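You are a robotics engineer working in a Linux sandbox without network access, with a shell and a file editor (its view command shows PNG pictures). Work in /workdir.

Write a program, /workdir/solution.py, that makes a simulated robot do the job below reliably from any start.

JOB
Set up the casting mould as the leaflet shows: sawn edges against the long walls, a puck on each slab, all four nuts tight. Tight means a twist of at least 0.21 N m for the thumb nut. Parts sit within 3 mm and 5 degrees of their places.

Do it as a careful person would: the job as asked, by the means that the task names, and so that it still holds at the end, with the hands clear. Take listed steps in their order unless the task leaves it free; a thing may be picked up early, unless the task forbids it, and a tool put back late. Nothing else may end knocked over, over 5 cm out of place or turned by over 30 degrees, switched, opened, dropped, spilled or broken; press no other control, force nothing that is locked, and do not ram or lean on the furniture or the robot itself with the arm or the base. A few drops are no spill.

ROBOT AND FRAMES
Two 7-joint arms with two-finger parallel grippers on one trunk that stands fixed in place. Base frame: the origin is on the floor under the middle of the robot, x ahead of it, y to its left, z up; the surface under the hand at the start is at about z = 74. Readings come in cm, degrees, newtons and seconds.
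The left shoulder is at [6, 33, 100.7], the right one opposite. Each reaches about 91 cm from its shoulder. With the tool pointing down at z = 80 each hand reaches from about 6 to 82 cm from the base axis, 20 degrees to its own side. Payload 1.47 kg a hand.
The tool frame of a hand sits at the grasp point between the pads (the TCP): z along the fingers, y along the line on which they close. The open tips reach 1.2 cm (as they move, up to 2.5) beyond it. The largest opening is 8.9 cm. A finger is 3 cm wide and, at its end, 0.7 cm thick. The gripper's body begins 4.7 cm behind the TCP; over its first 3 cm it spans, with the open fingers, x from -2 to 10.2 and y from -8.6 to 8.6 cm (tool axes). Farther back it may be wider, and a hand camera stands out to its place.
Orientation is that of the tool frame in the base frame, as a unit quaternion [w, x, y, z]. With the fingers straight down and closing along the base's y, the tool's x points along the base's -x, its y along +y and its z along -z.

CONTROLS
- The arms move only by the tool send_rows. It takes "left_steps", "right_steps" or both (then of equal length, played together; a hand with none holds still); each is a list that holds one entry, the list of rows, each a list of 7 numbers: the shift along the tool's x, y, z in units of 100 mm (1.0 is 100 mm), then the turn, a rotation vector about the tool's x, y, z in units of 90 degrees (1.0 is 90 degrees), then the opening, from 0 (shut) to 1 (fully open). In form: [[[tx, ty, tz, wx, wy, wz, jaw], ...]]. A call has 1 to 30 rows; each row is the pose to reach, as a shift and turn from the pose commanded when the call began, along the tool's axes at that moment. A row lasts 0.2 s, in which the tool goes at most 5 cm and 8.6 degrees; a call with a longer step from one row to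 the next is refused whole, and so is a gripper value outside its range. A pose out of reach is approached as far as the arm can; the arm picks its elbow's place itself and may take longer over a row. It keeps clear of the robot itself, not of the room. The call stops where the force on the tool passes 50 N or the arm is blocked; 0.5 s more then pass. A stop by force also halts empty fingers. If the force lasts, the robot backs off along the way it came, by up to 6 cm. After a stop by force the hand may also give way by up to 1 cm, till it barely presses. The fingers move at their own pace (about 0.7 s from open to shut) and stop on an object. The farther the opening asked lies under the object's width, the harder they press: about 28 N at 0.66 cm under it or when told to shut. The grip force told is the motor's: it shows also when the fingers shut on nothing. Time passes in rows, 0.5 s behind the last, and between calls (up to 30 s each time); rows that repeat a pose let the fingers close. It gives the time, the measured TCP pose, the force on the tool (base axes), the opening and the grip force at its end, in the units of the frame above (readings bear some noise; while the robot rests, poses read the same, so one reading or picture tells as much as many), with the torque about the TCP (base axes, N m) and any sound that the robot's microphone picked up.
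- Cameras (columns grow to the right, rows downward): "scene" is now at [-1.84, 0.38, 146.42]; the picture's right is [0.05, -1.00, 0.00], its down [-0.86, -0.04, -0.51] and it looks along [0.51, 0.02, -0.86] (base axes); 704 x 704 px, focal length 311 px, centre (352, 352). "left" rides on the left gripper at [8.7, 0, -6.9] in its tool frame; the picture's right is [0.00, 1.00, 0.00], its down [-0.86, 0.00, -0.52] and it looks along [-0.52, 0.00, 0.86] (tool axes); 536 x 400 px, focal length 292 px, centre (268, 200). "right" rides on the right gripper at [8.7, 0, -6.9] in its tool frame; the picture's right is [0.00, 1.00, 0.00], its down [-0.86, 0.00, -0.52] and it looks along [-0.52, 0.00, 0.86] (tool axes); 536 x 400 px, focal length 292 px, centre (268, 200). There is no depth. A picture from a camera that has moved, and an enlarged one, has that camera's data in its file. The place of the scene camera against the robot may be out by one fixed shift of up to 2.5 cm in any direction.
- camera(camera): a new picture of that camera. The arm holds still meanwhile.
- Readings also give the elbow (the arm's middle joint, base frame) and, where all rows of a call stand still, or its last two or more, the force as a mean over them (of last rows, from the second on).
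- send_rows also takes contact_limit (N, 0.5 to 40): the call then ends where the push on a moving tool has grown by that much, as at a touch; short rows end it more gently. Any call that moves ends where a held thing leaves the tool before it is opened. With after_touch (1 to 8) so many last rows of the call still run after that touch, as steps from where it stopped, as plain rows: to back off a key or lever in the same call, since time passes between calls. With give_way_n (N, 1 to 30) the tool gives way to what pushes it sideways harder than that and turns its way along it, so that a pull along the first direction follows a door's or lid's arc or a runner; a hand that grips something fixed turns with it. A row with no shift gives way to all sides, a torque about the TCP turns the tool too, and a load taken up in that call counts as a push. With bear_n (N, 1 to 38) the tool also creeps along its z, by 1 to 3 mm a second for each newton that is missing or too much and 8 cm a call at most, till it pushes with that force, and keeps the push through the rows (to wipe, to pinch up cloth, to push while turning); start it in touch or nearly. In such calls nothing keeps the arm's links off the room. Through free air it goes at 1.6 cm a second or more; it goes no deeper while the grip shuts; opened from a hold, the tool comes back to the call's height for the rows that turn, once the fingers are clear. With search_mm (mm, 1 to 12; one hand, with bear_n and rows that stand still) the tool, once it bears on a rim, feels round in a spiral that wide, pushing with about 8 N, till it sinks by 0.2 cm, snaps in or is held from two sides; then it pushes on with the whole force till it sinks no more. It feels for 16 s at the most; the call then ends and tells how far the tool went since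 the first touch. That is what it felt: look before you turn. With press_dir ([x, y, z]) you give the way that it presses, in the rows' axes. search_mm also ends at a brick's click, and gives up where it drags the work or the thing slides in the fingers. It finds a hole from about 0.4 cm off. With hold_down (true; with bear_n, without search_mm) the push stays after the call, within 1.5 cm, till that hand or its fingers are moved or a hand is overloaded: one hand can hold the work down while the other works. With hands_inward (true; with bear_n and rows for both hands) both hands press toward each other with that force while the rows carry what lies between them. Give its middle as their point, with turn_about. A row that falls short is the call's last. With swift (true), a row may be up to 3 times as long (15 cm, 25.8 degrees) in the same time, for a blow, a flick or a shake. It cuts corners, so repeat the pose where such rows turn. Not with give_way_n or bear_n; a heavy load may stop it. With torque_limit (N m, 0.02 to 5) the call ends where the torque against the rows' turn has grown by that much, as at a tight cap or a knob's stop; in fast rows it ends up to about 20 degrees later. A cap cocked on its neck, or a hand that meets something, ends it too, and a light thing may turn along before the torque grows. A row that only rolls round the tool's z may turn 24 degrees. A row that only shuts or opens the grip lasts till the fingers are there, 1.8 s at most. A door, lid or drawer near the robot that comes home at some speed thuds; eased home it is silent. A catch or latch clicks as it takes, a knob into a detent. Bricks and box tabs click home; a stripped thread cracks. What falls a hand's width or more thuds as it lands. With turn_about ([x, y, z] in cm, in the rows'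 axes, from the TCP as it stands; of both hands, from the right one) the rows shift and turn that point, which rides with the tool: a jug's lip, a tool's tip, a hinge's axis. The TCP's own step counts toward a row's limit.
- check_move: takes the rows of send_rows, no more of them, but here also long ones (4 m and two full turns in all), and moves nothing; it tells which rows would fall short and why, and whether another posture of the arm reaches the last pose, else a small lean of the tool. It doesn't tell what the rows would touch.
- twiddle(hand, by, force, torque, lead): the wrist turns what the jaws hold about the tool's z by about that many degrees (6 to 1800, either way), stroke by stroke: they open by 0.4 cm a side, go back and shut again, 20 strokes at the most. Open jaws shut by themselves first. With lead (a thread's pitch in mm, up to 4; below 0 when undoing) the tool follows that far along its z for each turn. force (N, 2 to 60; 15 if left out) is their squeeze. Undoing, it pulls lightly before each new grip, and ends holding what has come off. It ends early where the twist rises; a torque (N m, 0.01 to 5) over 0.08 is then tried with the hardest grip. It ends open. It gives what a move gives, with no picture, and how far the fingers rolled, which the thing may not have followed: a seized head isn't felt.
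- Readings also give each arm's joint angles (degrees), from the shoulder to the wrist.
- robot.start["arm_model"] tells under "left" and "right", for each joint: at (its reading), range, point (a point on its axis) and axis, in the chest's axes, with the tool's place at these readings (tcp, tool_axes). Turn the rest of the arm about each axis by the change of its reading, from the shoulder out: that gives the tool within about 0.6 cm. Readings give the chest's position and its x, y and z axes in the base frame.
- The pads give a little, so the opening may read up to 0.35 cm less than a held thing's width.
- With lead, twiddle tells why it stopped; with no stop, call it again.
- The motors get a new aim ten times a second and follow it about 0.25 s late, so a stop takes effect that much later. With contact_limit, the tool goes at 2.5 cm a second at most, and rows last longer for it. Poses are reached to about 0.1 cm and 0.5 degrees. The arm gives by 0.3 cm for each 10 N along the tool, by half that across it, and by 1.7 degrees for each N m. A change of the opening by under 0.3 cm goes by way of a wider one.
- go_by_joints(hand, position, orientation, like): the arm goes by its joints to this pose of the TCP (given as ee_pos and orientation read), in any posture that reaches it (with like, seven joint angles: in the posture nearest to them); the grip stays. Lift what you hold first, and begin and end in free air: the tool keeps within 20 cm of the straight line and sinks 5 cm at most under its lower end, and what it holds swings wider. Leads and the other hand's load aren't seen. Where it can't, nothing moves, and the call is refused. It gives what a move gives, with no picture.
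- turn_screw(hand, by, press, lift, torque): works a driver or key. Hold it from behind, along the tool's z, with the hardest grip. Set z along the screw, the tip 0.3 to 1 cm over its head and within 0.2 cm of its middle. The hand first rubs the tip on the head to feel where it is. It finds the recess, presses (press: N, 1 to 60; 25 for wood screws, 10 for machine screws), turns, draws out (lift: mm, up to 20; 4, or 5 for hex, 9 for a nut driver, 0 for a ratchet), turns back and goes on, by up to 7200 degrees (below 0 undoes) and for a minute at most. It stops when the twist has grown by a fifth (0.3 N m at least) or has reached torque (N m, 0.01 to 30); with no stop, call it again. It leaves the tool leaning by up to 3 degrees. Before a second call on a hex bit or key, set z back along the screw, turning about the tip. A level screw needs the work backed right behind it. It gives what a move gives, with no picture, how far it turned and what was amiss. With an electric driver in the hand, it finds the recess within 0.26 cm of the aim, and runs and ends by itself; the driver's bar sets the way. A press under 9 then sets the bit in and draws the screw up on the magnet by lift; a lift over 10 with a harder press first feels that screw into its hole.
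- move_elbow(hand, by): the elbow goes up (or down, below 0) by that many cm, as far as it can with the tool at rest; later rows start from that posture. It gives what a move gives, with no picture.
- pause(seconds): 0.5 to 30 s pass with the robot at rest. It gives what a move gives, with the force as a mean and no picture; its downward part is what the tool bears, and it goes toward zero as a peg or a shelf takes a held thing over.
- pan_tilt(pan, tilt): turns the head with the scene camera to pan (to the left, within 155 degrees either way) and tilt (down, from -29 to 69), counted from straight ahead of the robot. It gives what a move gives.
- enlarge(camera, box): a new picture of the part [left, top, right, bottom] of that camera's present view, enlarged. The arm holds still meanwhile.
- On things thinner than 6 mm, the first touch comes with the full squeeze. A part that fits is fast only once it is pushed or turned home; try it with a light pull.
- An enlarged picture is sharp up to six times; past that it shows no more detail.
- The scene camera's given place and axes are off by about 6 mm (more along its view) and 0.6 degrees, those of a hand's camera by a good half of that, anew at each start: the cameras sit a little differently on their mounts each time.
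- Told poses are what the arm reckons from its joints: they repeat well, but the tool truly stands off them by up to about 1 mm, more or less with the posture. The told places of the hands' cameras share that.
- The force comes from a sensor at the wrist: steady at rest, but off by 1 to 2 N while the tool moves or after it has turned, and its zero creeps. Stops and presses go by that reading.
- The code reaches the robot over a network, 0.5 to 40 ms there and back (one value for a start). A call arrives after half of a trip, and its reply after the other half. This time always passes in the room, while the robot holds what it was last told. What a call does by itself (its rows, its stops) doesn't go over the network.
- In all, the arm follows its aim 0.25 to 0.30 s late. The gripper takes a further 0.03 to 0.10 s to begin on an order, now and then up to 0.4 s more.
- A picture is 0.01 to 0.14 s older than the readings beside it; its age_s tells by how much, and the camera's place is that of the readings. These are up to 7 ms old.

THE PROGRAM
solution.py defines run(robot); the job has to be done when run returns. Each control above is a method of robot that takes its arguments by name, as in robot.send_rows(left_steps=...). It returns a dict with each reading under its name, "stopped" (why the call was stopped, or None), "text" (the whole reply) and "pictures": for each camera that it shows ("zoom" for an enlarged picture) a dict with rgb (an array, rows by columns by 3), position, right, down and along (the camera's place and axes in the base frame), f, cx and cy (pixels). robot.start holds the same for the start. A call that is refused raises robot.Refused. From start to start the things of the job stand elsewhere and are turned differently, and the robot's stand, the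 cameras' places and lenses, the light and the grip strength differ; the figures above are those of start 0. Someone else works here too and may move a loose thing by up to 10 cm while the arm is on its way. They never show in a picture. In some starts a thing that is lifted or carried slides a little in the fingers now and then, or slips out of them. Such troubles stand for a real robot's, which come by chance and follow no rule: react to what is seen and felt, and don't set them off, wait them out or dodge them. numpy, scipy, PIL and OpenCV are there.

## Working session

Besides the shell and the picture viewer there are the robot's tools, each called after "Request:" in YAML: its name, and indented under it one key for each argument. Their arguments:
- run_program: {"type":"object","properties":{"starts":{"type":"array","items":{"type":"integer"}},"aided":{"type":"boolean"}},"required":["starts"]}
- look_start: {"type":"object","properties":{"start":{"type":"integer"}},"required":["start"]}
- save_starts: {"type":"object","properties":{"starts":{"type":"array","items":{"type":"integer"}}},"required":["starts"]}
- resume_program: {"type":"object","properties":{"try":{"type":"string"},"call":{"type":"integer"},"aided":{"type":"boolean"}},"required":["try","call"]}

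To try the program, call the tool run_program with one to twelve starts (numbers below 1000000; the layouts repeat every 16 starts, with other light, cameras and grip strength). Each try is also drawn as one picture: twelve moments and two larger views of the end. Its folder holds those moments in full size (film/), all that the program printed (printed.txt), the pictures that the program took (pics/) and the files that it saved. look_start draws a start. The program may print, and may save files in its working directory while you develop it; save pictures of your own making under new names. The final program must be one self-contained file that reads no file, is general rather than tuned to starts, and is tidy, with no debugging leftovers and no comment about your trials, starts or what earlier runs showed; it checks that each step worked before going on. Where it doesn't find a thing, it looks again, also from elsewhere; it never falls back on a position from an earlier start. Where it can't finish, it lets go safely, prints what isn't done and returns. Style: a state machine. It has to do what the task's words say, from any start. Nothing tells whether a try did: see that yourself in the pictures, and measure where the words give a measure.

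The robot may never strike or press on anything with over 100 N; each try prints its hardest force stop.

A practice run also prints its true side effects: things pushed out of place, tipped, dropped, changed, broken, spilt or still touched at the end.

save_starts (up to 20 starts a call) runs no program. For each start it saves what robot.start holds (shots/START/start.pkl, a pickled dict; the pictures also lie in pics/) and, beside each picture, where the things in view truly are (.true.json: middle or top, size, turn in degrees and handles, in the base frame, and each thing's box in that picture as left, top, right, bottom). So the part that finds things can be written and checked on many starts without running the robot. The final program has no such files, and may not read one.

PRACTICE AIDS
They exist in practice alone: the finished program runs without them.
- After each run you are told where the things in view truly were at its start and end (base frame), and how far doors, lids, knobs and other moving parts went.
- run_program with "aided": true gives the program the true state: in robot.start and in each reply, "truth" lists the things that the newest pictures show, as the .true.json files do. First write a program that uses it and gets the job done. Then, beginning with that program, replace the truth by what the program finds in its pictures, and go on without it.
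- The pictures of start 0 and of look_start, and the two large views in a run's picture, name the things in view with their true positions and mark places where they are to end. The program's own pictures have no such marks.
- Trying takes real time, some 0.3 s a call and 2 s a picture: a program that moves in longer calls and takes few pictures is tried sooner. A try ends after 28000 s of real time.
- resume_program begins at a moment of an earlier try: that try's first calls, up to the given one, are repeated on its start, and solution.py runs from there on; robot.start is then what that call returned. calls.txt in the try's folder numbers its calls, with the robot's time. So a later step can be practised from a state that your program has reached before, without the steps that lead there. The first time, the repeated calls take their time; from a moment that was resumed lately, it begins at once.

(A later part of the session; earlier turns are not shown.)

```bash
cd /workdir; for a in 57 78 99 120; do W=125 dev/tr 022_start74 $((a+1)) $((a+3)) | sed -E 's/ [0-9]+s / /'; done; dev/sm '017_start42' 0 200 | cut -c1-150;  dev/sm '022_start74' 230 330 | cut -c1-150; grep "out of reach" runs/022_start73/trace.txt | sed -E 's/ z \[[^]]*\]//; s/ +/ /g; s/out of reach, approached as far as the arm can//' | cut -c1-260
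```

```text
#58 > l 12r L4.0 p [68.17 25.59 80.29] f [0.3 0.4 0.5] t [0.03 0.07 0.04] gap 3.08 0.1 stopped in row 11 (left hand): th
#59 > l 3r p [68.16 25.45 80.48] f [0. 0 0.1] t [0. 0 -0.01] gap 3.08 0.0
#60 > l 2r p [68.17 25.46 80.47] f [-0.2 0.1 0.1] t [-0.02 -0.02 -0.01] gap 3.55 0.0
#79 > l 12r L4.0 p [67.36 25.39 80.63] f [0.1 0.2 0.3] t [-0.01 0.01 -0.01] gap 3.08 0.6 stopped in row 9 (left hand): t
#80 > l 3r p [67.36 25.29 80.81] f [0.4 0.1 -0.1] t [-0.01 0.05 0.01] gap 3.08 0.1
#81 > l 2r p [67.36 25.25 80.79] f [-0.1 0.1 -0.1] t [-0.01 0 -0.01] gap 3.55 0.0
#100 > l 12r L4.0 p [63.58 25.38 80.53] f [-0.3 0.4 0.2] t [-0.01 -0.07 -0.02] gap 3.16 0.3 stopped in row 10 (left hand
#101 > l 3r p [63.58 25.28 80.66] f [0. -0.1 -0.2] t [0.03 0.01 0 ] gap 3.16 0.0
#102 > l 2r p [63.58 25.27 80.66] f [-0.5 0.1 0.1] t [-0.01 -0.05 -0.02] gap 3.64 0.1
#121 > l 12r L4.0 p [64.79 25.28 80.69] f [-0.3 0.1 0.6] t [0.05 0.02 0.02] gap 3.08 0.4 stopped in row 10 (left hand): 
#122 > l 3r p [64.67 25.18 80.77] f [0.1 -0.2 -0.2] t [0.04 0.01 0.01] gap 3.08 0.0
#123 > l 2r p [64.67 25.18 80.77] f [0. 0.1 -0.2] t [0. -0.01 -0.01] gap 3.55 0.0
== 017_start42 [surv#7] m94w
#53 86s flwall l:-180/24>-80/0 s-3 $4.9 70 [seek#62]
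#73 141s flwall l:-0/24>100/0 s-3 $5.0 75 [seek#83]
#94 182s flwall l:180/24>-80/0 s-3 $5.3 71 [seek#104]
#115 226s flwall l:-0/24>100/0 s-3 $5.4 75 [seek#125]
#136 266s flwall l:180/24>-80/0 s-3 $5.7 69v34 [seek#146]
#157 308s flwall l:-6/28>-0/15 s-2 $6.2 87 [seek#167]
#178 347s flwall l:-0/24>100/0 s-3 $5.8 77 [seek#188]
#199 387s flwall l:180/24>-80/0 s-3 $6.1
== 022_start74
#232 495s flwall l:-0/28>-90/28 s6 $3.9 96 92 [down] 90 97 [ands] m88w 84w m81w 86
#309 602s nlwall l:1/15>-90/15 s-0 $0.3 96 90 m86 92
#1004 1860s > l 10r {'contact_limit': 5} p [67.68 -7.17 86.93] f [-0.3 0.2 -0.4] t [-0.01 -0.05 -0.02] gap 3.19 21.7 q [ 175 -82 -90 76 -111 83 73] left hand : row 2 (row 2: joint 1 at its end (1 is at the shoulder); short by 0.4 cm and 0.0 degrees)
#1005 1862s > l 30r {'contact_limit': 3} p [67.79 -7.1 86.86] f [ 0.1 -0.1 -0.4] t [0.02 0.02 0.01] gap 3.19 21.3 q [ 175 -82 -90 76 -110 82 73] left hand : row 6 (row 6: joint 1 at its end (1 is at the shoulder); short by 0.3 cm and 0.0 degrees)
#1006 1863s > l 16r {'contact_limit': 3} p [67.81 -7.07 86.74] f [ 0. 0.1 -0.4] t [-0.01 0. -0.01] gap 3.19 20.9 q [ 175 -83 -89 76 -111 83 73] left hand : row 6 (row 6: joint 1 at its end (1 is at the shoulder); short by 0.3 cm and 0.0 degrees)
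#1008 1866s > l 4r p [67.94 -6.95 88.23] f [ 0.1 -0.2 0. ] t [0.03 0.01 0.02] gap 3.19 20.7 q [ 175 -83 -87 75 -112 85 72] left hand : row 2 (row 2: joint 1 at its end (1 is at the shoulder); short by 2.1 cm and 0.0 degrees)
```

```bash
cd /workdir && cat src/75_nuts.py
```

```text
# ---------------------------------------------------------------------------
# The thumb nuts
# ---------------------------------------------------------------------------

THREAD_PITCH = 0.125
THREAD_START = 0.67
NUT_WIDTH = 3.05
CINCH_STEP = 2.5
SEATING_TWIST, AMPLE_TWIST, WANTED_TWIST = 0.17, 0.27, 0.33


class Wrench:
    def __init__(self, hands):
        self.hands, self.rig, self.bench, self.eyes = hands, hands.rig, hands.bench, hands.eyes

    def stroke(self, arm, axis, degrees, nudge):
        """Turns the gripped nut clockwise till the twist rises. Returns how far it went, and whether that stopped it."""
        start = arm.T
        path = arc(shift(nudge) @ start, axis, -degrees, 8, -THREAD_PITCH * degrees / 360)
        stopped = self.rig.play({arm: path + path[-1:]}, torque_limit=SEATING_TWIST)
        return apart(start, arm.T)[1], bool(stopped)

    def is_caught(self, arm):
        """Whether the thread holds the gripped nut against a light pull."""
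        start = arm.T
        caught = self.hands.feel(arm, raised(start, 0.6), 3, 0.06) > 0.2
        if caught:
            self.rig.move(arm, start)
        return caught

    def start(self, nut, slot, hold):
        """Sets a held nut on its stud and turns it till the thread has caught."""
        arm, hands = hold.arm, self.hands
        for attempt in range(3):
            hands.look_out(nut, slot, self.bench.pose_of(slot) @ hold.flip, attempt > 0)
            T, height = self.bench.pose_of(slot) @ hold.flip, slot.entry
            for nudge in NUDGES[:(1, 5, 13)[attempt]]:
                hands.hover(nut, shift(nudge) @ raised(T, height + 0.6))
                height = max(slot.entry, hands.sink(nut, shift(nudge) @ T, THREAD_START - 0.5, 3, 0.06))
                if height < slot.entry + 0.2 * (attempt + 1):
                    self.stroke(arm, nut.p, (hold.site.spins - 1) * SPIN_STEP, -0.08 * Z)
                    if self.is_caught(arm):
                        return
                hands.lift(nut, max(0.1, T[2, 3] + height + 0.6 - nut.p[2]))
        raise Trouble(f"the {slot.name} does not catch")

    def locate(self, arm, slot):
        """Measures where the stud is, and how high the nut sits on it."""
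        view, nut = self.rig.snap(arm.camera), slot.body
        seen = self.eyes.follow_mould([view], nut.p)
        home = self.bench.pose_of(slot)
        nut.T = raised(home, nut.p[2] - home[2, 3])
        if not seen or track([view], [nut], [0.03, 0.03, 0.3, 0.5, 0.5, 0.01], shift(nut.p), self.bench.scenery()) < 0.45:
            raise Trouble(f"the {slot.name} is not seen on its stud")
        return float(np.clip(nut.p[2] - home[2, 3], 0, slot.entry))

    def twist(self, arm, axis):
        """The torque on the hand about the stud."""
        return arm.torque[2] + np.cross(arm.T[:3, 3] - axis, arm.force)[2] / 100

    def cinch(self, arm, axis, degrees, opening):
        """Grips hard and turns in small steps, reading the twist at rest. Returns the most that it held for a while."""
        rig = self.rig
        rig.play({arm: [arm.T] * 3})
        unloaded, twists, held = self.twist(arm, axis), [0.0] * 4, 0.0
        rig.set_jaw(arm, 0)
        for _ in range(int(min(degrees, 90) / CINCH_STEP)):
            rig.play({arm: settled([turned_about(arm.T, axis, Z, -CINCH_STEP)])})
            twists.append(self.twist(arm, axis) - unloaded)
            held = max(held, np.mean(twists[-4:]))
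            if held >= WANTED_TWIST:
                break
        rig.set_jaw(arm, opening)
        return held

    def run_down(self, arm, axis, degrees):
        """One stroke with a light grip, in which the hand centres itself on the nut, so as not to drag the mould about.

        Returns how far it went, whether the twist stopped it, and how far the hand gave way.
        """
        unloaded, turned, given, pieces = arm.force, 0.0, np.zeros(3), 1 + (degrees > 110)

        def off_centre():
            across = unit(arm.T[:3, 1] * [1, 1, 0])
            return np.clip((arm.force - unloaded) @ across / 80, -0.06, 0.06) * across

        self.rig.set_jaw(arm, NUT_WIDTH - 0.28)
        for _ in range(pieces):
            given = given + off_centre()
            piece, seated = self.stroke(arm, axis + given, degrees / pieces, off_centre())
            turned += piece
            if seated:
                break
        return turned, seated, given + off_centre()

    def tighten(self, slot):
        """Runs a started nut down stroke by stroke, and makes it tight."""
        rig, hands = self.rig, self.hands
        hold, degrees, onward = hands.planner.strokes(slot)
        arm = hold.arm
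        hands.stand_off(hold, onward)
        height, felt, unseen, twists = self.locate(arm, slot), np.zeros(3), 0, [0.0]

        def axis():
            return self.bench.pose_of(slot)[:3, 3] + felt

        def start():
            return shift(felt + height * Z) @ self.bench.pose_of(slot) @ hold.flip @ hold.grip

        if not hands.reach_in(arm, start(), hold.opening):
            raise Trouble(f"the fingers don't get round the {slot.name}")
        for _ in range(round(3600 / degrees) + 4):
            turned, seated, given = self.run_down(arm, axis(), degrees)
            felt, unseen = np.clip(felt + given, -0.3, 0.3), unseen + turned
            height = max(0, height - THREAD_PITCH * turned / 360)
            rig.set_jaw(arm, hold.opening)
            rig.play({arm: settled(arc(arm.T, axis(), turned, 18)[:-1] + [start()])}, swift=True)
            if seated or twists[-1] > SEATING_TWIST or (height < 0.02 and unseen > 500):
                twists.append(self.cinch(arm, axis(), degrees, hold.opening))
            if twists[-1] >= WANTED_TWIST or min(twists[-2:]) >= AMPLE_TWIST:
                slot.body.T = self.bench.pose_of(slot)
                hands.release(arm, hold.opening)
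                return
            if seated or unseen > 500:
                slot.body.T = raised(self.bench.pose_of(slot), height)
                height, unseen = (height + self.locate(arm, slot)) / 2, 0
                rig.move(arm, start())
        raise Trouble(f"the {slot.name} does not get tight")
```

```bash
cd /workdir && cat src/80_job.py; cat dev/t57.py; cat dev/st.py; cat dev/ed.py
```

```text
# ---------------------------------------------------------------------------
# The job, as a state machine: each state does one step, checks it and returns the next state
# ---------------------------------------------------------------------------

MOST_TROUBLES = 6
MOST_PLANS = 12


class Job:
    def __init__(self, robot):
        self.rig, self.bench = Rig(robot), Bench()
        self.eyes, self.planner = Eyes(self.rig, self.bench), Planner(self.rig, self.bench)
        self.hands = Hands(self.rig, self.bench, self.eyes, self.planner)
        self.wrench = Wrench(self.hands)
        self.slot = self.body = self.plan = self.target = self.stand = None
        self.troubles, self.plans = collections.Counter(), collections.Counter()

    def run(self):
        state = self.begin
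        while state:
            state = self.step(state)

    def step(self, state):
        try:
            return state()
        except Trouble as trouble:
            print(f"Trouble: {trouble}")
            self.troubles[self.slot] += 1
            if state == self.let_go:
                return self.report
            return self.let_go if state == self.put_back or isinstance(trouble, Stuck) else self.put_back

    def begin(self):
        for arm in self.rig.arms:
            self.rig.park(arm, self.bench.obstacles())
        if self.troubles[self.slot] >= MOST_TROUBLES:
            return self.report
        if not self.bench.plate:
            self.eyes.find_mould()
        return self.survey

    def survey(self):
        self.eyes.survey()
        return self.choose

    def choose(self):
        self.slot = next((slot for slot in self.bench.slots if not slot.done), None)
        self.plans[self.slot] += 1
        if not self.slot:
            return self.review
        if self.plans[self.slot] > MOST_PLANS:
            raise Trouble(f"the {self.slot.name} comes no nearer to its place")
        if self.slot.body:
            return self.tighten if self.slot.shape is NUT else self.push_home
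        self.body, self.plan, self.target = self.planner.plan(self.slot)
        return self.approach if self.plan else self.drag_free

    def drag_free(self):
        arm, path = self.planner.drag_free(self.body)
        self.hands.drag(self.body, arm, path)
        if not self.eyes.inspect(arm, self.body):
            raise Trouble(f"the {self.body.shape.name} was lost from sight")
        return self.choose

    def approach(self):
        carry, body = self.plan[0], self.body
        self.hands.stand_off(carry.pick, self.planner.can_carry(carry))
        before = body.T
        score = self.eyes.confirm(self.rig.snap(carry.arm.camera), body)
        distance, degrees = apart(before, body.T)
        if score > LIKELY and distance < 0.7 and degrees < 8:
            return self.pick
        body.T = before
        return self.seek

    def seek(self):
        if not self.eyes.inspect(self.plan[0].arm, self.body):
            raise Trouble(f"the {self.body.shape.name} is not where it was")
        return self.choose

    def pick(self):
        hold, body = self.plan[0].pick, self.body
        if not (self.hands.grasp(hold, body) and self.eyes.sits_as_planned(hold.arm)):
            self.hands.release(hold.arm, hold.opening)
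            hold.distrust()
            return self.seek
        self.hands.lift(body)
        return self.deliver

    def deliver(self):
        site = self.plan[0].put.site
        if site.origin is None:
            return self.hand_over if site.aloft else self.set_down
        return self.start_nut if self.slot.shape is NUT else self.fit_in

    def hand_over(self):
        give, carry, body = self.plan[0].put, self.plan[1], self.body
        can_put = self.planner.can_put(give)
        self.hands.bring(body, give.pose, lambda joints: can_put(joints) and leaves_room(give.arm, joints, carry.pick))
        self.hands.stand_off(carry.pick, self.planner.can_carry(carry))
        views = [self.rig.snap(arm.camera) for arm in (give.arm, carry.arm)]
        if self.eyes.measure_grip(views, body) < LIKELY:
            raise Trouble(f"the {body.shape.name} is not seen in the hand as it should be")
        seen = Body(body.shape, body.T)
        track(views[1:], [seen], [0.1] * 3 + [0.5] * 3, seen.T, [])
        if not self.hands.grasp(carry.pick, seen):
            raise Trouble(f"the {carry.arm.name} hand did not get the {body.shape.name}")
        carry.arm.held = body
        self.plan.pop(0)
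        self.hands.release(give.arm, give.opening)
        self.rig.park(give.arm, self.bench.obstacles())
        return self.deliver

    def set_down(self):
        put = self.plan[0].put
        self.hands.set_down(self.body, put)
        self.hands.release(put.arm, put.opening)
        self.body.T = self.body.shape.resting(levelled(put.part), Body(self.body.shape, put.part).bottom())
        if self.eyes.confirm(self.rig.snap(put.arm.camera), self.body) < LIKELY:
            return self.seek
        if put.site is self.target and self.body.moved_since(put.part) < 1.5:
            self.rig.park(put.arm, self.bench.obstacles())
            return self.fit_in_with_both_hands
        return self.choose

    def fit_in(self):
        put = self.plan[0].put
        self.hands.place(self.body, self.slot, inv(put.site.origin) @ put.pose)
        self.hands.release(put.arm, put.opening)
        return self.verified([put.arm])

    def fit_in_with_both_hands(self):
        self.hands.clasp(self.body)
        self.stand = self.body.T
        self.hands.place(self.body, self.slot, np.eye(4))
        self.hands.unclasp()
        return self.verified(self.rig.arms)

    def push_home(self):
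        self.body = self.slot.body
        arm, path = self.planner.drag_home(self.slot)
        met_wall = self.hands.drag(self.body, arm, path)
        following = self.verified([arm])
        self.slot.done &= met_wall or self.bench.misplacement(self.slot, self.body)[0][1] < 0.12
        return following

    def verified(self, arms):
        """Looks with these hands whether the part is in its slot."""
        views, slot, body = [self.rig.snap(arm.camera) for arm in arms], self.slot, self.body
        slot.body = None
        if body.bottom() > self.bench.pose_of(slot)[2, 3] - slot.shape.half[2] + 0.6:
            raise Trouble(f"the {slot.name} did not go all the way down")
        self.eyes.follow_mould(views, body.p)
        body.T = levelled(raised(body.T, self.bench.pose_of(slot)[2, 3] - body.p[2]))
        score = self.eyes.confirm(views[0], body)
        if score > LIKELY and self.bench.has_entered(slot, body):
            self.bench.enter(slot, body)
        elif score < LIKELY or slot.shape is not PUCK:
            raise Trouble(f"the {slot.name} is not seen in its place")
        return self.choose

    def start_nut(self):
        put = self.plan[0].put
        self.wrench.start(self.body, self.slot, put)
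        self.hands.release(put.arm, put.opening)
        self.bench.enter(self.slot, self.body)
        return self.tighten

    def tighten(self):
        self.wrench.tighten(self.slot)
        self.slot.done = True
        return self.choose

    def review(self):
        """Looks the finished mould over from all round."""
        for arm in self.rig.arms:
            self.rig.park(arm, self.bench.obstacles())
        zooms, views, _ = self.eyes.tour(())
        if self.eyes.check_mould(zooms[:1] + views):
            self.eyes.survey()
        return self.report if all(slot.done for slot in self.bench.slots) else self.choose

    def put_back(self):
        """After trouble: sets down what is still held."""
        hands, body = self.hands, self.body
        for carry in self.plan or ():
            carry.pick.distrust()
        for arm in self.rig.arms:
            if arm.held:
                self.rig.call("pause", seconds=1)
                arm.held = None if arm.has_lost_hold() else arm.held
        arms = self.rig.holders(body) if body else []
        if len(arms) == 2:
            hands.bring(body, raised(self.stand, STUD_HEIGHT + 1))
            hands.lower(body, self.stand)
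        elif arms:
            arm, hold = arms[0], self.plan[0].pick
            hands.get_clear(self.rig.other(arm))
            self.rig.park(self.rig.other(arm), self.bench.obstacles())
            if hold.site.aloft:
                hold = self.bench.stage_for(body).hold(arm, hold.grip_number) or self.plan[0].put
            hands.lift(body, max(0.5, PLATE_TOP + STUD_HEIGHT + 0.7 - body.bottom()))
            hands.set_down(body, hold)
        return self.let_go

    def let_go(self):
        if all(arm.held for arm in self.rig.arms):
            self.hands.unclasp()
        for arm in self.rig.arms:
            self.hands.get_clear(arm)
        return self.begin if self.troubles[self.slot] <= MOST_TROUBLES else self.report

    def report(self):
        undone = [slot.name for slot in self.bench.slots if not slot.done]
        print("Not done: " + ", ".join(undone) if undone else "The mould is set up and all four nuts are tight.")


def run(robot):
    Job(robot).run()
exec(open('st.py').read())
for call in (731,966):
    j=job_at('022_start67',call,'tighten');slot=j.slot;b=j.bench;print(b.pose_of(slot)[:3,3])
    site=Site(NUT,b.pose_of(slot),b.obstacles(slot.body),slot.entry,margins=(0.6,))
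    for arm in j.rig.arms:
        S=site.strains(arm)[0]
        for g in range(S.shape[1]):
            if np.isfinite(S[:,g]).any(): print(arm.name[0],round(angle(site.grips.T[g,:3,2],-Z)),np.round(site.grips.T[g,[0,2],3],1),' '.join(f"{f}:{S[f,g]:.0f}{'' if site.opening(0,f,g) else 'x'}" for f in range(len(S)) if np.isfinite(S[f,g]))) if call==966 and g%2==0 else 0
    try: h,d,_=j.planner.strokes(slot);print(h.arm.name,d,h.cost,angle(h.tool[:3,2],-Z),heading(h.tool[:3,0]))
    except Trouble as e: print(e)
_nm=__name__;__name__='x';exec(open('/workdir/dev/fits.py').read());__name__=_nm
class FakeRobot: start=pickle.load(open('/workdir/shots/0/start.pkl','rb'))
def job_at(run,call=None,state=None):
    d=[d for d in records(run,'states') if (call is None or d['call']==call) and state in (None,d['state'])][0]
    FakeRobot.start.update(d['start']);j=Job(FakeRobot);b=j.bench
    b.plate,b.board,b.leaflet=[Body(s,T) for s,T in zip((BASE_PLATE,KIT_BOARD,LEAFLET),d['fixed'])]
    b.parts=[Body(BYNAME[n],T) for n,T,_ in d['parts']];g=lambda i:None if i is None else b.parts[i]
    for s,(i,dn) in zip(b.slots,d['slots']): s.body,s.done=g(i),dn
    j.slot=None if d['slot'] is None else b.slots[d['slot']];j.body=g(d['body'])
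    for a in j.rig.arms: a.T=a.rest;a.joints=a.kinematics.joints(a.rest)
    return j
def desc(c):
    f=lambda h:f"{'A' if h.site.aloft else ''}{heading(h.tool[:3,0]):.0f}/{angle(h.tool[:3,2],-Z):.0f}"
    return f"{c.arm.name[0]}:{f(c.pick)}>{f(c.put)} s{c.pick.grip[0,3]:.0f} ${c.cost:.1f}"
def sub(name,*pairs):
    import glob
    p,=glob.glob(f'/workdir/src/{name}*.py') if name[0].isdigit() else [f'/workdir/dev/{name}'];s=open(p).read()
    for a,b in zip(pairs[::2],pairs[1::2]):
        assert s.count(a)==1,(name,s.count(a),a[:70]);s=s.replace(a,b)
    open(p,'w').write(s)
def cut(name,a,b,new=''):
    import glob
    p,=glob.glob(f'/workdir/src/{name}*.py');s=open(p).read();i=s.index(a);k=s.index(b,i) if b else len(s)
    open(p,'w').write(s[:i]+new+s[k:])
```

```bash
cd /workdir && cat src/60_plan.py src/62_choose.py
```

```text
# ---------------------------------------------------------------------------
# Planning how a part gets from where it lies to its place
# ---------------------------------------------------------------------------

STANDOFF = 7.0
LEAST_GAP = 0.1
EASY, AWKWARD = 3.5, 7.0
SPIN_STEP = 15


def grip_pose(width, lean, along, height):
    """The tool pose, facing +x, that has the finger tips at `along` and their lowest corner at `height`."""
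    T, tip = tool_pose((0, 0, 0), 0, lean), tip_reach(width)
    touch, corner = apply(T, [(-np.sin(np.radians(lean)), 0, tip), (-np.sign(lean) * PAD_HALF_WIDTH, 0, tip)])
    return shift(along - touch[0], 0, height - corner[2]) @ T


def round_grips(shape):
    radius, top = shape.half[0], shape.half[2]
    barrel = np.linspace(KNOB_FOOT if shape is NUT else -top, top, 20)[:, None] * Z
    for lean, along, floor in itertools.product((-30, -15, 0, 15, 30, 38, 45, 52, 60), (0, 0.4, -0.4, 0.8, -0.8),
                                                (0.3, -0.3)):
        T = grip_pose(2 * radius, lean, along, floor - top)
        x, _, z = apply(inv(T), barrel).T
        cover = np.mean((np.abs(x) < PAD_HALF_WIDTH - 0.2) & (z < tip_reach(2 * radius) - 0.1))
        if cover > 0.35 and (lean in (-30, -15, 45, 60) or (along, floor) == (0, 0.3)):
            yield T, 2 * radius, 3 * (1 - cover) ** 2 + abs(along) + ((lean - 15) / 40) ** 2
    for lean in (75, 90, 105):
        yield backed(tool_pose(barrel.mean(0), 0, lean), tip_reach(2 * radius) - 0.55), 2 * radius, 1.5


def long_grips(shape):
    length, slab = shape.half[0], shape in SLABS
    places = (0.5, -3.9, 3.0) if slab else np.array([0, 0.18, -0.18, 0.36, -0.36, 0.6, -0.6]) * length
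    heft = {LONG_WALL: 0.09, BAR: 0.12, SHORT_WALL: 0.05}.get(shape, 0.2)
    taken = []
    for up, ahead in itertools.product((Z, -Z, Y, -Y), (X, -X)):
        frame = pose(np.column_stack([ahead, np.cross(up, ahead), up]))
        if any(np.allclose(flip @ frame, other, atol=1e-6) for flip in shape.flips for other in taken):
            continue
        taken.append(frame)
        height, width = 2 * abs(up @ shape.half), 2 * abs(frame[:3, 1] @ shape.half)
        depths = (2.3, 1.3) if shape is SHORT_WALL else (2.3,)
        floors = height - np.array(depths) if height > 3 else [0.25, 0.75 if slab else height / 2]
        for lean, along, floor in itertools.product((0, 15, 28, 40, 50), places, floors):
            span, middle = width, 0
            if slab and up[2]:
                edge = np.interp(along + np.linspace(-1.2, 1.2, 7), np.linspace(-length, length, len(LIVE_EDGE)), LIVE_EDGE)
                span, middle = edge.max() + shape.half[1], (edge.max() - shape.half[1]) / 2
            T = shift(along, middle, 0) @ frame @ grip_pose(span, lean, 0, floor - height / 2)
            if Hull(HAND_BODY).moved(T).gap(shape.hull) > 0.4:
                yield T, span, heft * along ** 2 + (lean / 45) ** 2 / (height - floor) + 0.5 / (height - floor)


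class Grips:
    """The ways to hold a shape (tool poses in its frame), and the turns that leave it the same."""

    def __init__(self, shape):
        self.T, self.width, self.cost = map(np.array, zip(*(round_grips if shape.round else long_grips)(shape)))
        spins = range(0, 360, SPIN_STEP if shape.round else 360)
        self.flips = np.array([flip @ turn(Z, spin) for flip in shape.flips for spin in spins])


grips_for = functools.lru_cache(None)(Grips)


@dataclasses.dataclass
class Hold:
    """A hand on a part at a site."""
    arm: Arm
    site: object
    part: np.ndarray
    flip: np.ndarray
    grip: np.ndarray
    width: float
    opening: float
    cost: float
    grip_number: int

    pose = property(lambda self: self.part @ self.flip)
    tool = property(lambda self: self.pose @ self.grip)

    def distrust(self):
        """Makes this grip a little less likely to be chosen again."""
        self.site.grips.cost[self.grip_number] += 0.4


class Site:
    """Poses at which a part lies or may be put, and how well each hand can hold it there.

    `origin` is the pose that the poses were derived from, `spins` how many steps the hand has to turn the part on,
    and `ceiling` the level that both finger tips have to get under.
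    """

    def __init__(self, shape, poses, obstacles, entry=1.0, costs=0.0, margins=(1.0, 0.6, 0.35), aloft=False):
        self.shape, self.grips, self.poses = shape, grips_for(shape), np.reshape(poses, (-1, 4, 4))
        self.obstacles, self.entry, self.margins, self.aloft = obstacles, entry, margins, aloft
        self.costs, self.origin, self.spins, self.ceiling = np.broadcast_to(costs, len(self.poses)), None, 1, np.inf
        for name in ("strains", "surroundings", "opening", "hold"):
            setattr(self, name, functools.lru_cache(None)(getattr(self, name)))

    def strains(self, arm):
        """Cost by pose, flip and grip, as far as the arm's reach goes."""
        tools = self.poses[:, None, None] @ (self.grips.flips[:, None] @ self.grips.T)
        x_rise, y_rise, z_rise, level = np.moveaxis(tools[..., 2, :], -1, 0)
        upper_tip = level + tip_reach(self.grips.width) * z_rise + self.grips.width / 2 * np.abs(y_rise) - np.abs(x_rise)
        usable = (z_rise < (0.1 if self.aloft else -0.35)) & (upper_tip < self.ceiling)
        usable &= self.aloft | (np.abs(y_rise) < (0.15 if self.shape.round else 0.8))
        strains = np.full(usable.shape, np.inf)
        strains[usable] = np.concatenate([arm.kinematics.strain(raised(some, self.entry / 2))
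                                          for some in np.array_split(tools[usable], 1 + usable.sum() // 2000)])
        strains += 2 * arm.failures_near(tools, 12, 50)
        return np.max([np.roll(strains, k, 1) for k in range(self.spins)], 0) + self.costs[:, None, None]

    def surroundings(self, index):
        return self.obstacles.near(self.poses[index, :3, 3], self.shape.half[0] + 22)

    def opening(self, index, flip, grip):
        """How wide the hand can be opened there and what the lack of room costs, or None."""
        T, width = self.poses[index] @ self.grips.flips[flip] @ self.grips.T[grip], self.grips.width[grip]
        around = self.surroundings(index)
        if gripper(width).moved(T).gap(around, 0.2) < LEAST_GAP:
            return None
        for rank, margin in enumerate(self.margins):
            hand = gripper(width + 2 * margin + 0.2)
            if all(hand.moved(backed(T, d)).gap(around, 0.2) > LEAST_GAP for d in (0, 1.5, 4, STANDOFF)):
                level = unit(T[:3, 0] * [1, 1, 0])
                tight = any(hand.moved(shift(d * level) @ T).gap(around, 0.2) < LEAST_GAP for d in (0.4, -0.4))
                cramped = Hull(HAND_BODY).moved(T).gap(around, 0.6) < 0.5
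                return min(width + 2 * margin, FULL_GAP), 0.35 * rank ** 2 + 1.5 * tight + 1.5 * cramped
        return None

    def make_hold(self, arm, index, flip, grip):
        rooms = [self.opening(index, (flip - k) % len(self.grips.flips), grip) for k in range(self.spins)]
        if not all(rooms):
            return None
        opening, cost = min(rooms)
        return Hold(arm, self, self.poses[index], self.grips.flips[flip], self.grips.T[grip], self.grips.width[grip],
                    opening, cost + self.strains(arm)[index, flip, grip], grip)

    def hold(self, arm, grip, index=None):
        """The best hold with this grip, at one pose or at any, or None."""
        strains, best = self.strains(arm)[:, :, grip], None
        for i, flip in ranked(strains if index is None else strains[[index]]):
            i = i if index is None else index
            if best and best.cost <= strains[i, flip] + 0.05:
                break
            hold = self.make_hold(arm, i, flip, grip)
            best = hold if hold and (not best or hold.cost < best.cost) else best
        return best

    def hold_costs(self, arm):
        holds = [self.hold(arm, grip) for grip in range(len(self.grips.T))]
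        return np.array([hold.cost if hold else np.inf for hold in holds]) + self.grips.cost


def ranked(costs):
    """The indices of the finite costs, the least first."""
    order = np.argsort(costs, axis=None)[:np.isfinite(costs).sum()]
    return zip(*(axis.tolist() for axis in np.unravel_index(order, costs.shape)))


@dataclasses.dataclass
class Carry:
    """One hand takes the part from one hold to the next."""
    pick: Hold
    put: Hold
    cost: float

    arm = property(lambda self: self.pick.arm)


def carries(arms, source, target, source_index=None, target_index=None, most=6):
    """The best ways to take the part from one site to another in one grip."""
    grips, found = source.grips, []
    bounds = np.array([grips.cost + sum((site.strains(arm).min(0, initial=np.inf) if i is None else site.strains(arm)[i]).min(0)
                                        for site, i in ((source, source_index), (target, target_index)))
                       for arm in arms])
    for k, grip in ranked(bounds):
        if len(found) >= most and bounds[k, grip] > found[0].cost:
            break
        pick = source.hold(arms[k], grip, source_index)
        put = pick and target.hold(arms[k], grip, target_index)
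        if put:
            found = sorted(found + [Carry(pick, put, pick.cost + put.cost + grips.cost[grip])], key=lambda c: c.cost)
    return found[:most]


def by_way_of(arms, source, stage, target, most=4):
    """Pairs of carries that set the part down on the way, to grip it anew."""
    if not len(stage.poses):
        return []
    bounds = sum(np.min([(stage.strains(arm).min(1) + site.hold_costs(arm)).min(1) for arm in arms], 0)
                 for site in (source, target))
    found = []
    for (index,) in itertools.islice(ranked(bounds), 60):
        if len(found) >= most and bounds[index] > total_cost(found[0]) - 0.3:
            break
        plan = carries(arms, source, stage, None, index, 1) + carries(arms, stage, target, index, None, 1)
        if len(plan) == 2:
            found = sorted(found + [plan], key=total_cost)
    return found[:most]


def hand_to_hand(arms, source, air, target, most=4):
    """Pairs of carries between which the part goes from one hand to the other."""
    grips, found = source.grips, []
    takes = grips.flips[:, None] @ grips.T
    for giver, taker in (arms, arms[::-1]):
        give_costs, take_costs = source.hold_costs(giver), target.hold_costs(taker)
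        if not (np.isfinite(give_costs).any() and np.isfinite(take_costs).any()):
            continue
        bounds = np.full((len(grips.T), *takes.shape[:2]), np.inf)
        for (first,) in ranked(give_costs):
            strain = (air.strains(giver)[:, 0, first, None, None] + air.strains(taker)).min(0)
            spaced = np.abs(takes[..., 0, 3] - grips.T[first, 0, 3]) > 2 * PAD_HALF_WIDTH + 0.7
            bounds[first][spaced] = (give_costs[first] + take_costs + strain)[spaced]
        count = 0
        for first, flip, second in ranked(bounds):
            if count >= most:
                break
            hands = (grips.T[first], grips.width[first]), (takes[flip, second], grips.width[second])
            if not all(gripper(w + 2).moved(backed(T, d)).gap(gripper(v).moved(U), 1) > 0.6
                       for (T, w), (U, v) in (hands, hands[::-1]) for d in (0, 2, STANDOFF)):
                continue
            strains = air.strains(giver)[:, 0, first] + air.strains(taker)[:, flip, second]
            for (index,) in itertools.islice(ranked(strains), 25):
                give, take = air.make_hold(giver, index, 0, first), air.make_hold(taker, index, flip, second)
                if give and take and leaves_room(giver, giver.kinematics.joints(give.tool), take):
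                    found.append([Carry(source.hold(giver, first), give, give_costs[first] + give.cost),
                                  Carry(take, target.hold(taker, second), take_costs[second] + take.cost)])
                    count += 1
                    break
    return sorted(found, key=total_cost)


def leaves_room(arm, joints, hold):
    """Whether an arm in this posture lets the other one come to its hold."""
    links, other = arm.kinematics.balls(joints), hold.arm.kinematics
    return all(gap_between_balls(links, other.balls(other.joints(backed(hold.tool, d)))) > 4 for d in (0, STANDOFF))


def total_cost(plan):
    return sum(carry.cost for carry in plan) + 2.5 * (len(plan) - 1)
HOVER = 0.7


def hover_over(hold):
    return hold.tool if hold.site.aloft else raised(hold.tool, hold.site.entry + HOVER)


class Planner:
    def __init__(self, rig, bench):
        self.rig, self.bench = rig, bench

    def can_reach(self, arm, *poses):
        """A test of whether the arm, at the first of the poses, can go through the others and draw back."""
        path = [T for A, B in zip(poses, poses[1:] + (backed(poses[-1], STANDOFF),)) for T in line(A, B)]
        return lambda joints: arm.after(joints, path) is not None

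    def can_put(self, hold):
        return self.can_reach(hold.arm, hover_over(hold), hold.tool)

    def can_carry(self, carry):
        """A test of whether the arm, standing off from the part, can get through the whole carry."""
        arm, pick, put = carry.arm, carry.pick, carry.put
        lifted = pick.tool if pick.site.aloft else raised(pick.tool, 1.5)
        load = Hull.joined([gripper(pick.width), pick.site.shape.hull.moved(inv(pick.grip))])

        def test(joints):
            joints = arm.after(joints, line(backed(pick.tool, STANDOFF), pick.tool) + [lifted])
            return joints is not None and self.rig.route(arm, joints, lifted, hover_over(put), load, pick.site.obstacles,
                                                         self.can_put(put), self.rig.other(arm).rest_joints) is not None
        return test

    def first_workable(self, options):
        for body, plan in sorted(options, key=lambda option: total_cost(option[1])):
            if all(self.rig.posture_for(c.arm, backed(c.pick.tool, STANDOFF), c.pick.site.obstacles, self.can_carry(c))
                   is not None for c in plan):
                return body, plan
        return None

    def plan(self, slot):
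        """A loose part for the slot, the carries that bring it there or nearer (or None), and the site that is aimed at."""
        arms, bench = self.rig.arms, self.bench
        parts = bench.loose_parts(slot.shape)
        sources = {body: bench.site_of(body) for body in [b for b in parts if bench.is_over_plate(b.p)] or parts}
        if not sources:
            raise Trouble(f"no {slot.shape.name} is to be seen")
        targets = [bench.site_in(slot)] + ([bench.site_before(slot)] if slot is bench.slots[0] else [])
        for target in targets:
            options = [(body, [carry]) for body, source in sources.items() for carry in carries(arms, source, target)]
            choice = self.first_workable([option for option in options if total_cost(option[1]) < EASY])
            if choice:
                return *choice, target
        for body, source in sources.items():
            if on_its_side(body) and not slot.shape.round:
                options += [(body, plan) for plan in hand_to_hand(arms, source, bench.air_for(body), target)]
            else:
                options += [(body, plan) for plan in by_way_of(arms, source, bench.stage_for(body), target)]
        choice = self.first_workable([option for option in options if total_cost(option[1]) < AWKWARD])
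        for body, source in sources.items():
            for plans in () if choice else self.first_steps(body, source):
                choice = self.first_workable([(body, plan) for plan in plans])
                if choice:
                    break
        return *(choice or self.first_workable(options) or (next(iter(sources)), None)), target

    def first_steps(self, body, source):
        """Lists of plans that only bring a part to lie better than it does."""
        arms, bench = self.rig.arms, self.bench
        if body.shape.round:
            for tilt in (15, 30, 90) if body.shape is PUCK else (0, 12, 65):
                yield [[carry] for carry in carries(arms, source, bench.stage_for(body, [turn(Y, tilt)]))]
            return
        if on_its_side(body):
            yield hand_to_hand(arms, source, bench.air_for(body), bench.stage_for(body))
        flat = pose(levelled(body.T)[:3, :3])
        stage = bench.stage_for(body, [turn(Z, -heading(flat[:3, 0])) @ flat])
        yield [[carry] for carry in carries(arms, bench.site_of(body, range(-24, 25, 8)), stage)]

    def press(self, body, way, along=0.0):
        """An arm and a path of its shut fingers that slides a part that way by pressing on its top, or None."""
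        arms, obstacles, hand = self.rig.arms, self.bench.obstacles(body), gripper(0)
        around, top = obstacles.near(body.p, 30), body.top() + along * body.T[:3, 0]
        tips, poses, costs = list(itertools.product((1.3, -1.3), (0.6, -0.6), [tip_reach(0)])), [], []
        for facing, lean, tilt in itertools.product(range(0, 360, 30), (0, 15, 30, 45), range(-30, 31, 10)):
            T = tool_pose((0, 0, 0), facing, lean) @ turn(X, tilt)
            corners = apply(T, tips)
            poses.append(shift(top - 0.4 * unit(way) - corners[corners[:, 2] < corners[:, 2].min() + 0.05].mean(0)) @ T)
            costs.append((lean / 30) ** 2 + (tilt / 20) ** 2)
        poses = np.array(poses)
        strains = [np.maximum(arm.kinematics.strain(poses), arm.kinematics.strain(shift(way) @ poses))
                   + [apart(arm.T, T)[0] / 40 + apart(arm.T, T)[1] / 180 for T in poses] for arm in arms]
        for k, index in ranked(np.array(strains) + costs):
            path = raised(poses[index], 2.5), poses[index], shift(way) @ poses[index], shift(way + Z) @ poses[index]
            passed = *path, between(*path[1:3], 0.5), backed(path[3], 2), backed(path[3], 4.5)
            if (all(hand.moved(T).gap(around, 0.4) > 0.3 for T in passed)
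                    and self.rig.posture_for(arms[k], path[0], obstacles, self.can_reach(arms[k], *path)) is not None):
                return arms[k], path
        return None

    def drag_free(self, body):
        """An arm and the way of its fingers that slides a part to where it can be gripped."""
        around, ways = self.bench.obstacles(body).near(body.p, body.shape.half[0] + 30), []
        for direction, distance in itertools.product(range(0, 360, 30), (2.5, 4.5, 7)):
            way = apply(turn(Z, direction), distance * X)
            if (self.bench.straying(body.p + way) < self.bench.straying(body.p) + 0.1
                    and all(body.hull().moved(shift(s * way + 0.3 * Z)).gap(around) > 0.1 for s in (0.25, 0.5, 0.75, 1))):
                site = Site(body.shape, shift(0.8 * way) @ body.T, around)
                ways.append((min(site.hold_costs(arm).min() for arm in self.rig.arms) + 0.1 * distance, way))
        for cost, way in sorted(ways, key=lambda pair: pair[0]):
            press = np.isfinite(cost) and self.press(body, way)
            if press:
                return press
        raise Trouble(f"there is no way to take hold of the {body.shape.name}")

    def drag_home(self, slot):
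        """An arm and the way of its fingers that slides a slab against its wall, if need be from beside puck and bar."""
        home = self.bench.aim_for(slot) @ shift(0, -0.22, 0)
        for along in (0, -3.8, 3.8):
            press = self.press(slot.body, (home[:3, 3] - slot.body.p) * [1, 1, 0], along)
            if press:
                return press
        raise Trouble(f"no hand can push the {slot.name} home")

    def end_holds(self):
        """For each arm, the pose (from the plate's axes at a long wall's middle) at which its shut fingers meet an end."""
        holds = {}
        for arm in self.rig.arms:
            T = tool_pose((0, 0, 0), 0, 33) @ turn(X, -33 * arm.side)
            tip = apply(T, (0, arm.side * PAD_THICKNESS, tip_reach(0)))
            holds[arm] = shift((0, arm.side * LONG_WALL.half[0], 0.3) - tip) @ T
        return holds

    def strokes(self, slot):
        """A hold on the nut of a slot from which a hand can turn it clockwise, by how much, and a test for a posture."""
        obstacles, options = self.bench.obstacles(slot.body), []
        site = Site(NUT, self.bench.pose_of(slot), obstacles, slot.entry, margins=(0.6,))
        reach = {arm: site.strains(arm)[0] + site.grips.cost for arm in self.rig.arms}
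        for arm, steps in itertools.product(self.rig.arms, (12, 9, 7, 5, 4, 3)):
            costs = np.max([np.roll(reach[arm], k, 0) for k in range(steps + 1)], 0)
            free = ((flip, grip) for flip, grip in ranked(costs)
                    if all(site.opening(0, (flip - k) % len(costs), grip) for k in range(steps + 1)))
            options += [(costs[flip, grip] + 8 / steps, site.make_hold(arm, 0, flip, grip), steps * SPIN_STEP)
                        for flip, grip in itertools.islice(free, 3)]
        for _, hold, degrees in sorted(options, key=lambda option: option[0]):
            start = backed(hold.tool, STANDOFF)
            path = line(start, hold.tool) + arc(hold.tool, hold.part[:3, 3], -degrees - 5, 8)

            def onward(joints):
                return hold.arm.after(joints, path) is not None
            if self.rig.posture_for(hold.arm, start, obstacles, onward) is not None:
                return hold, degrees, onward
        raise Trouble(f"no hand can turn the {slot.name}")
```

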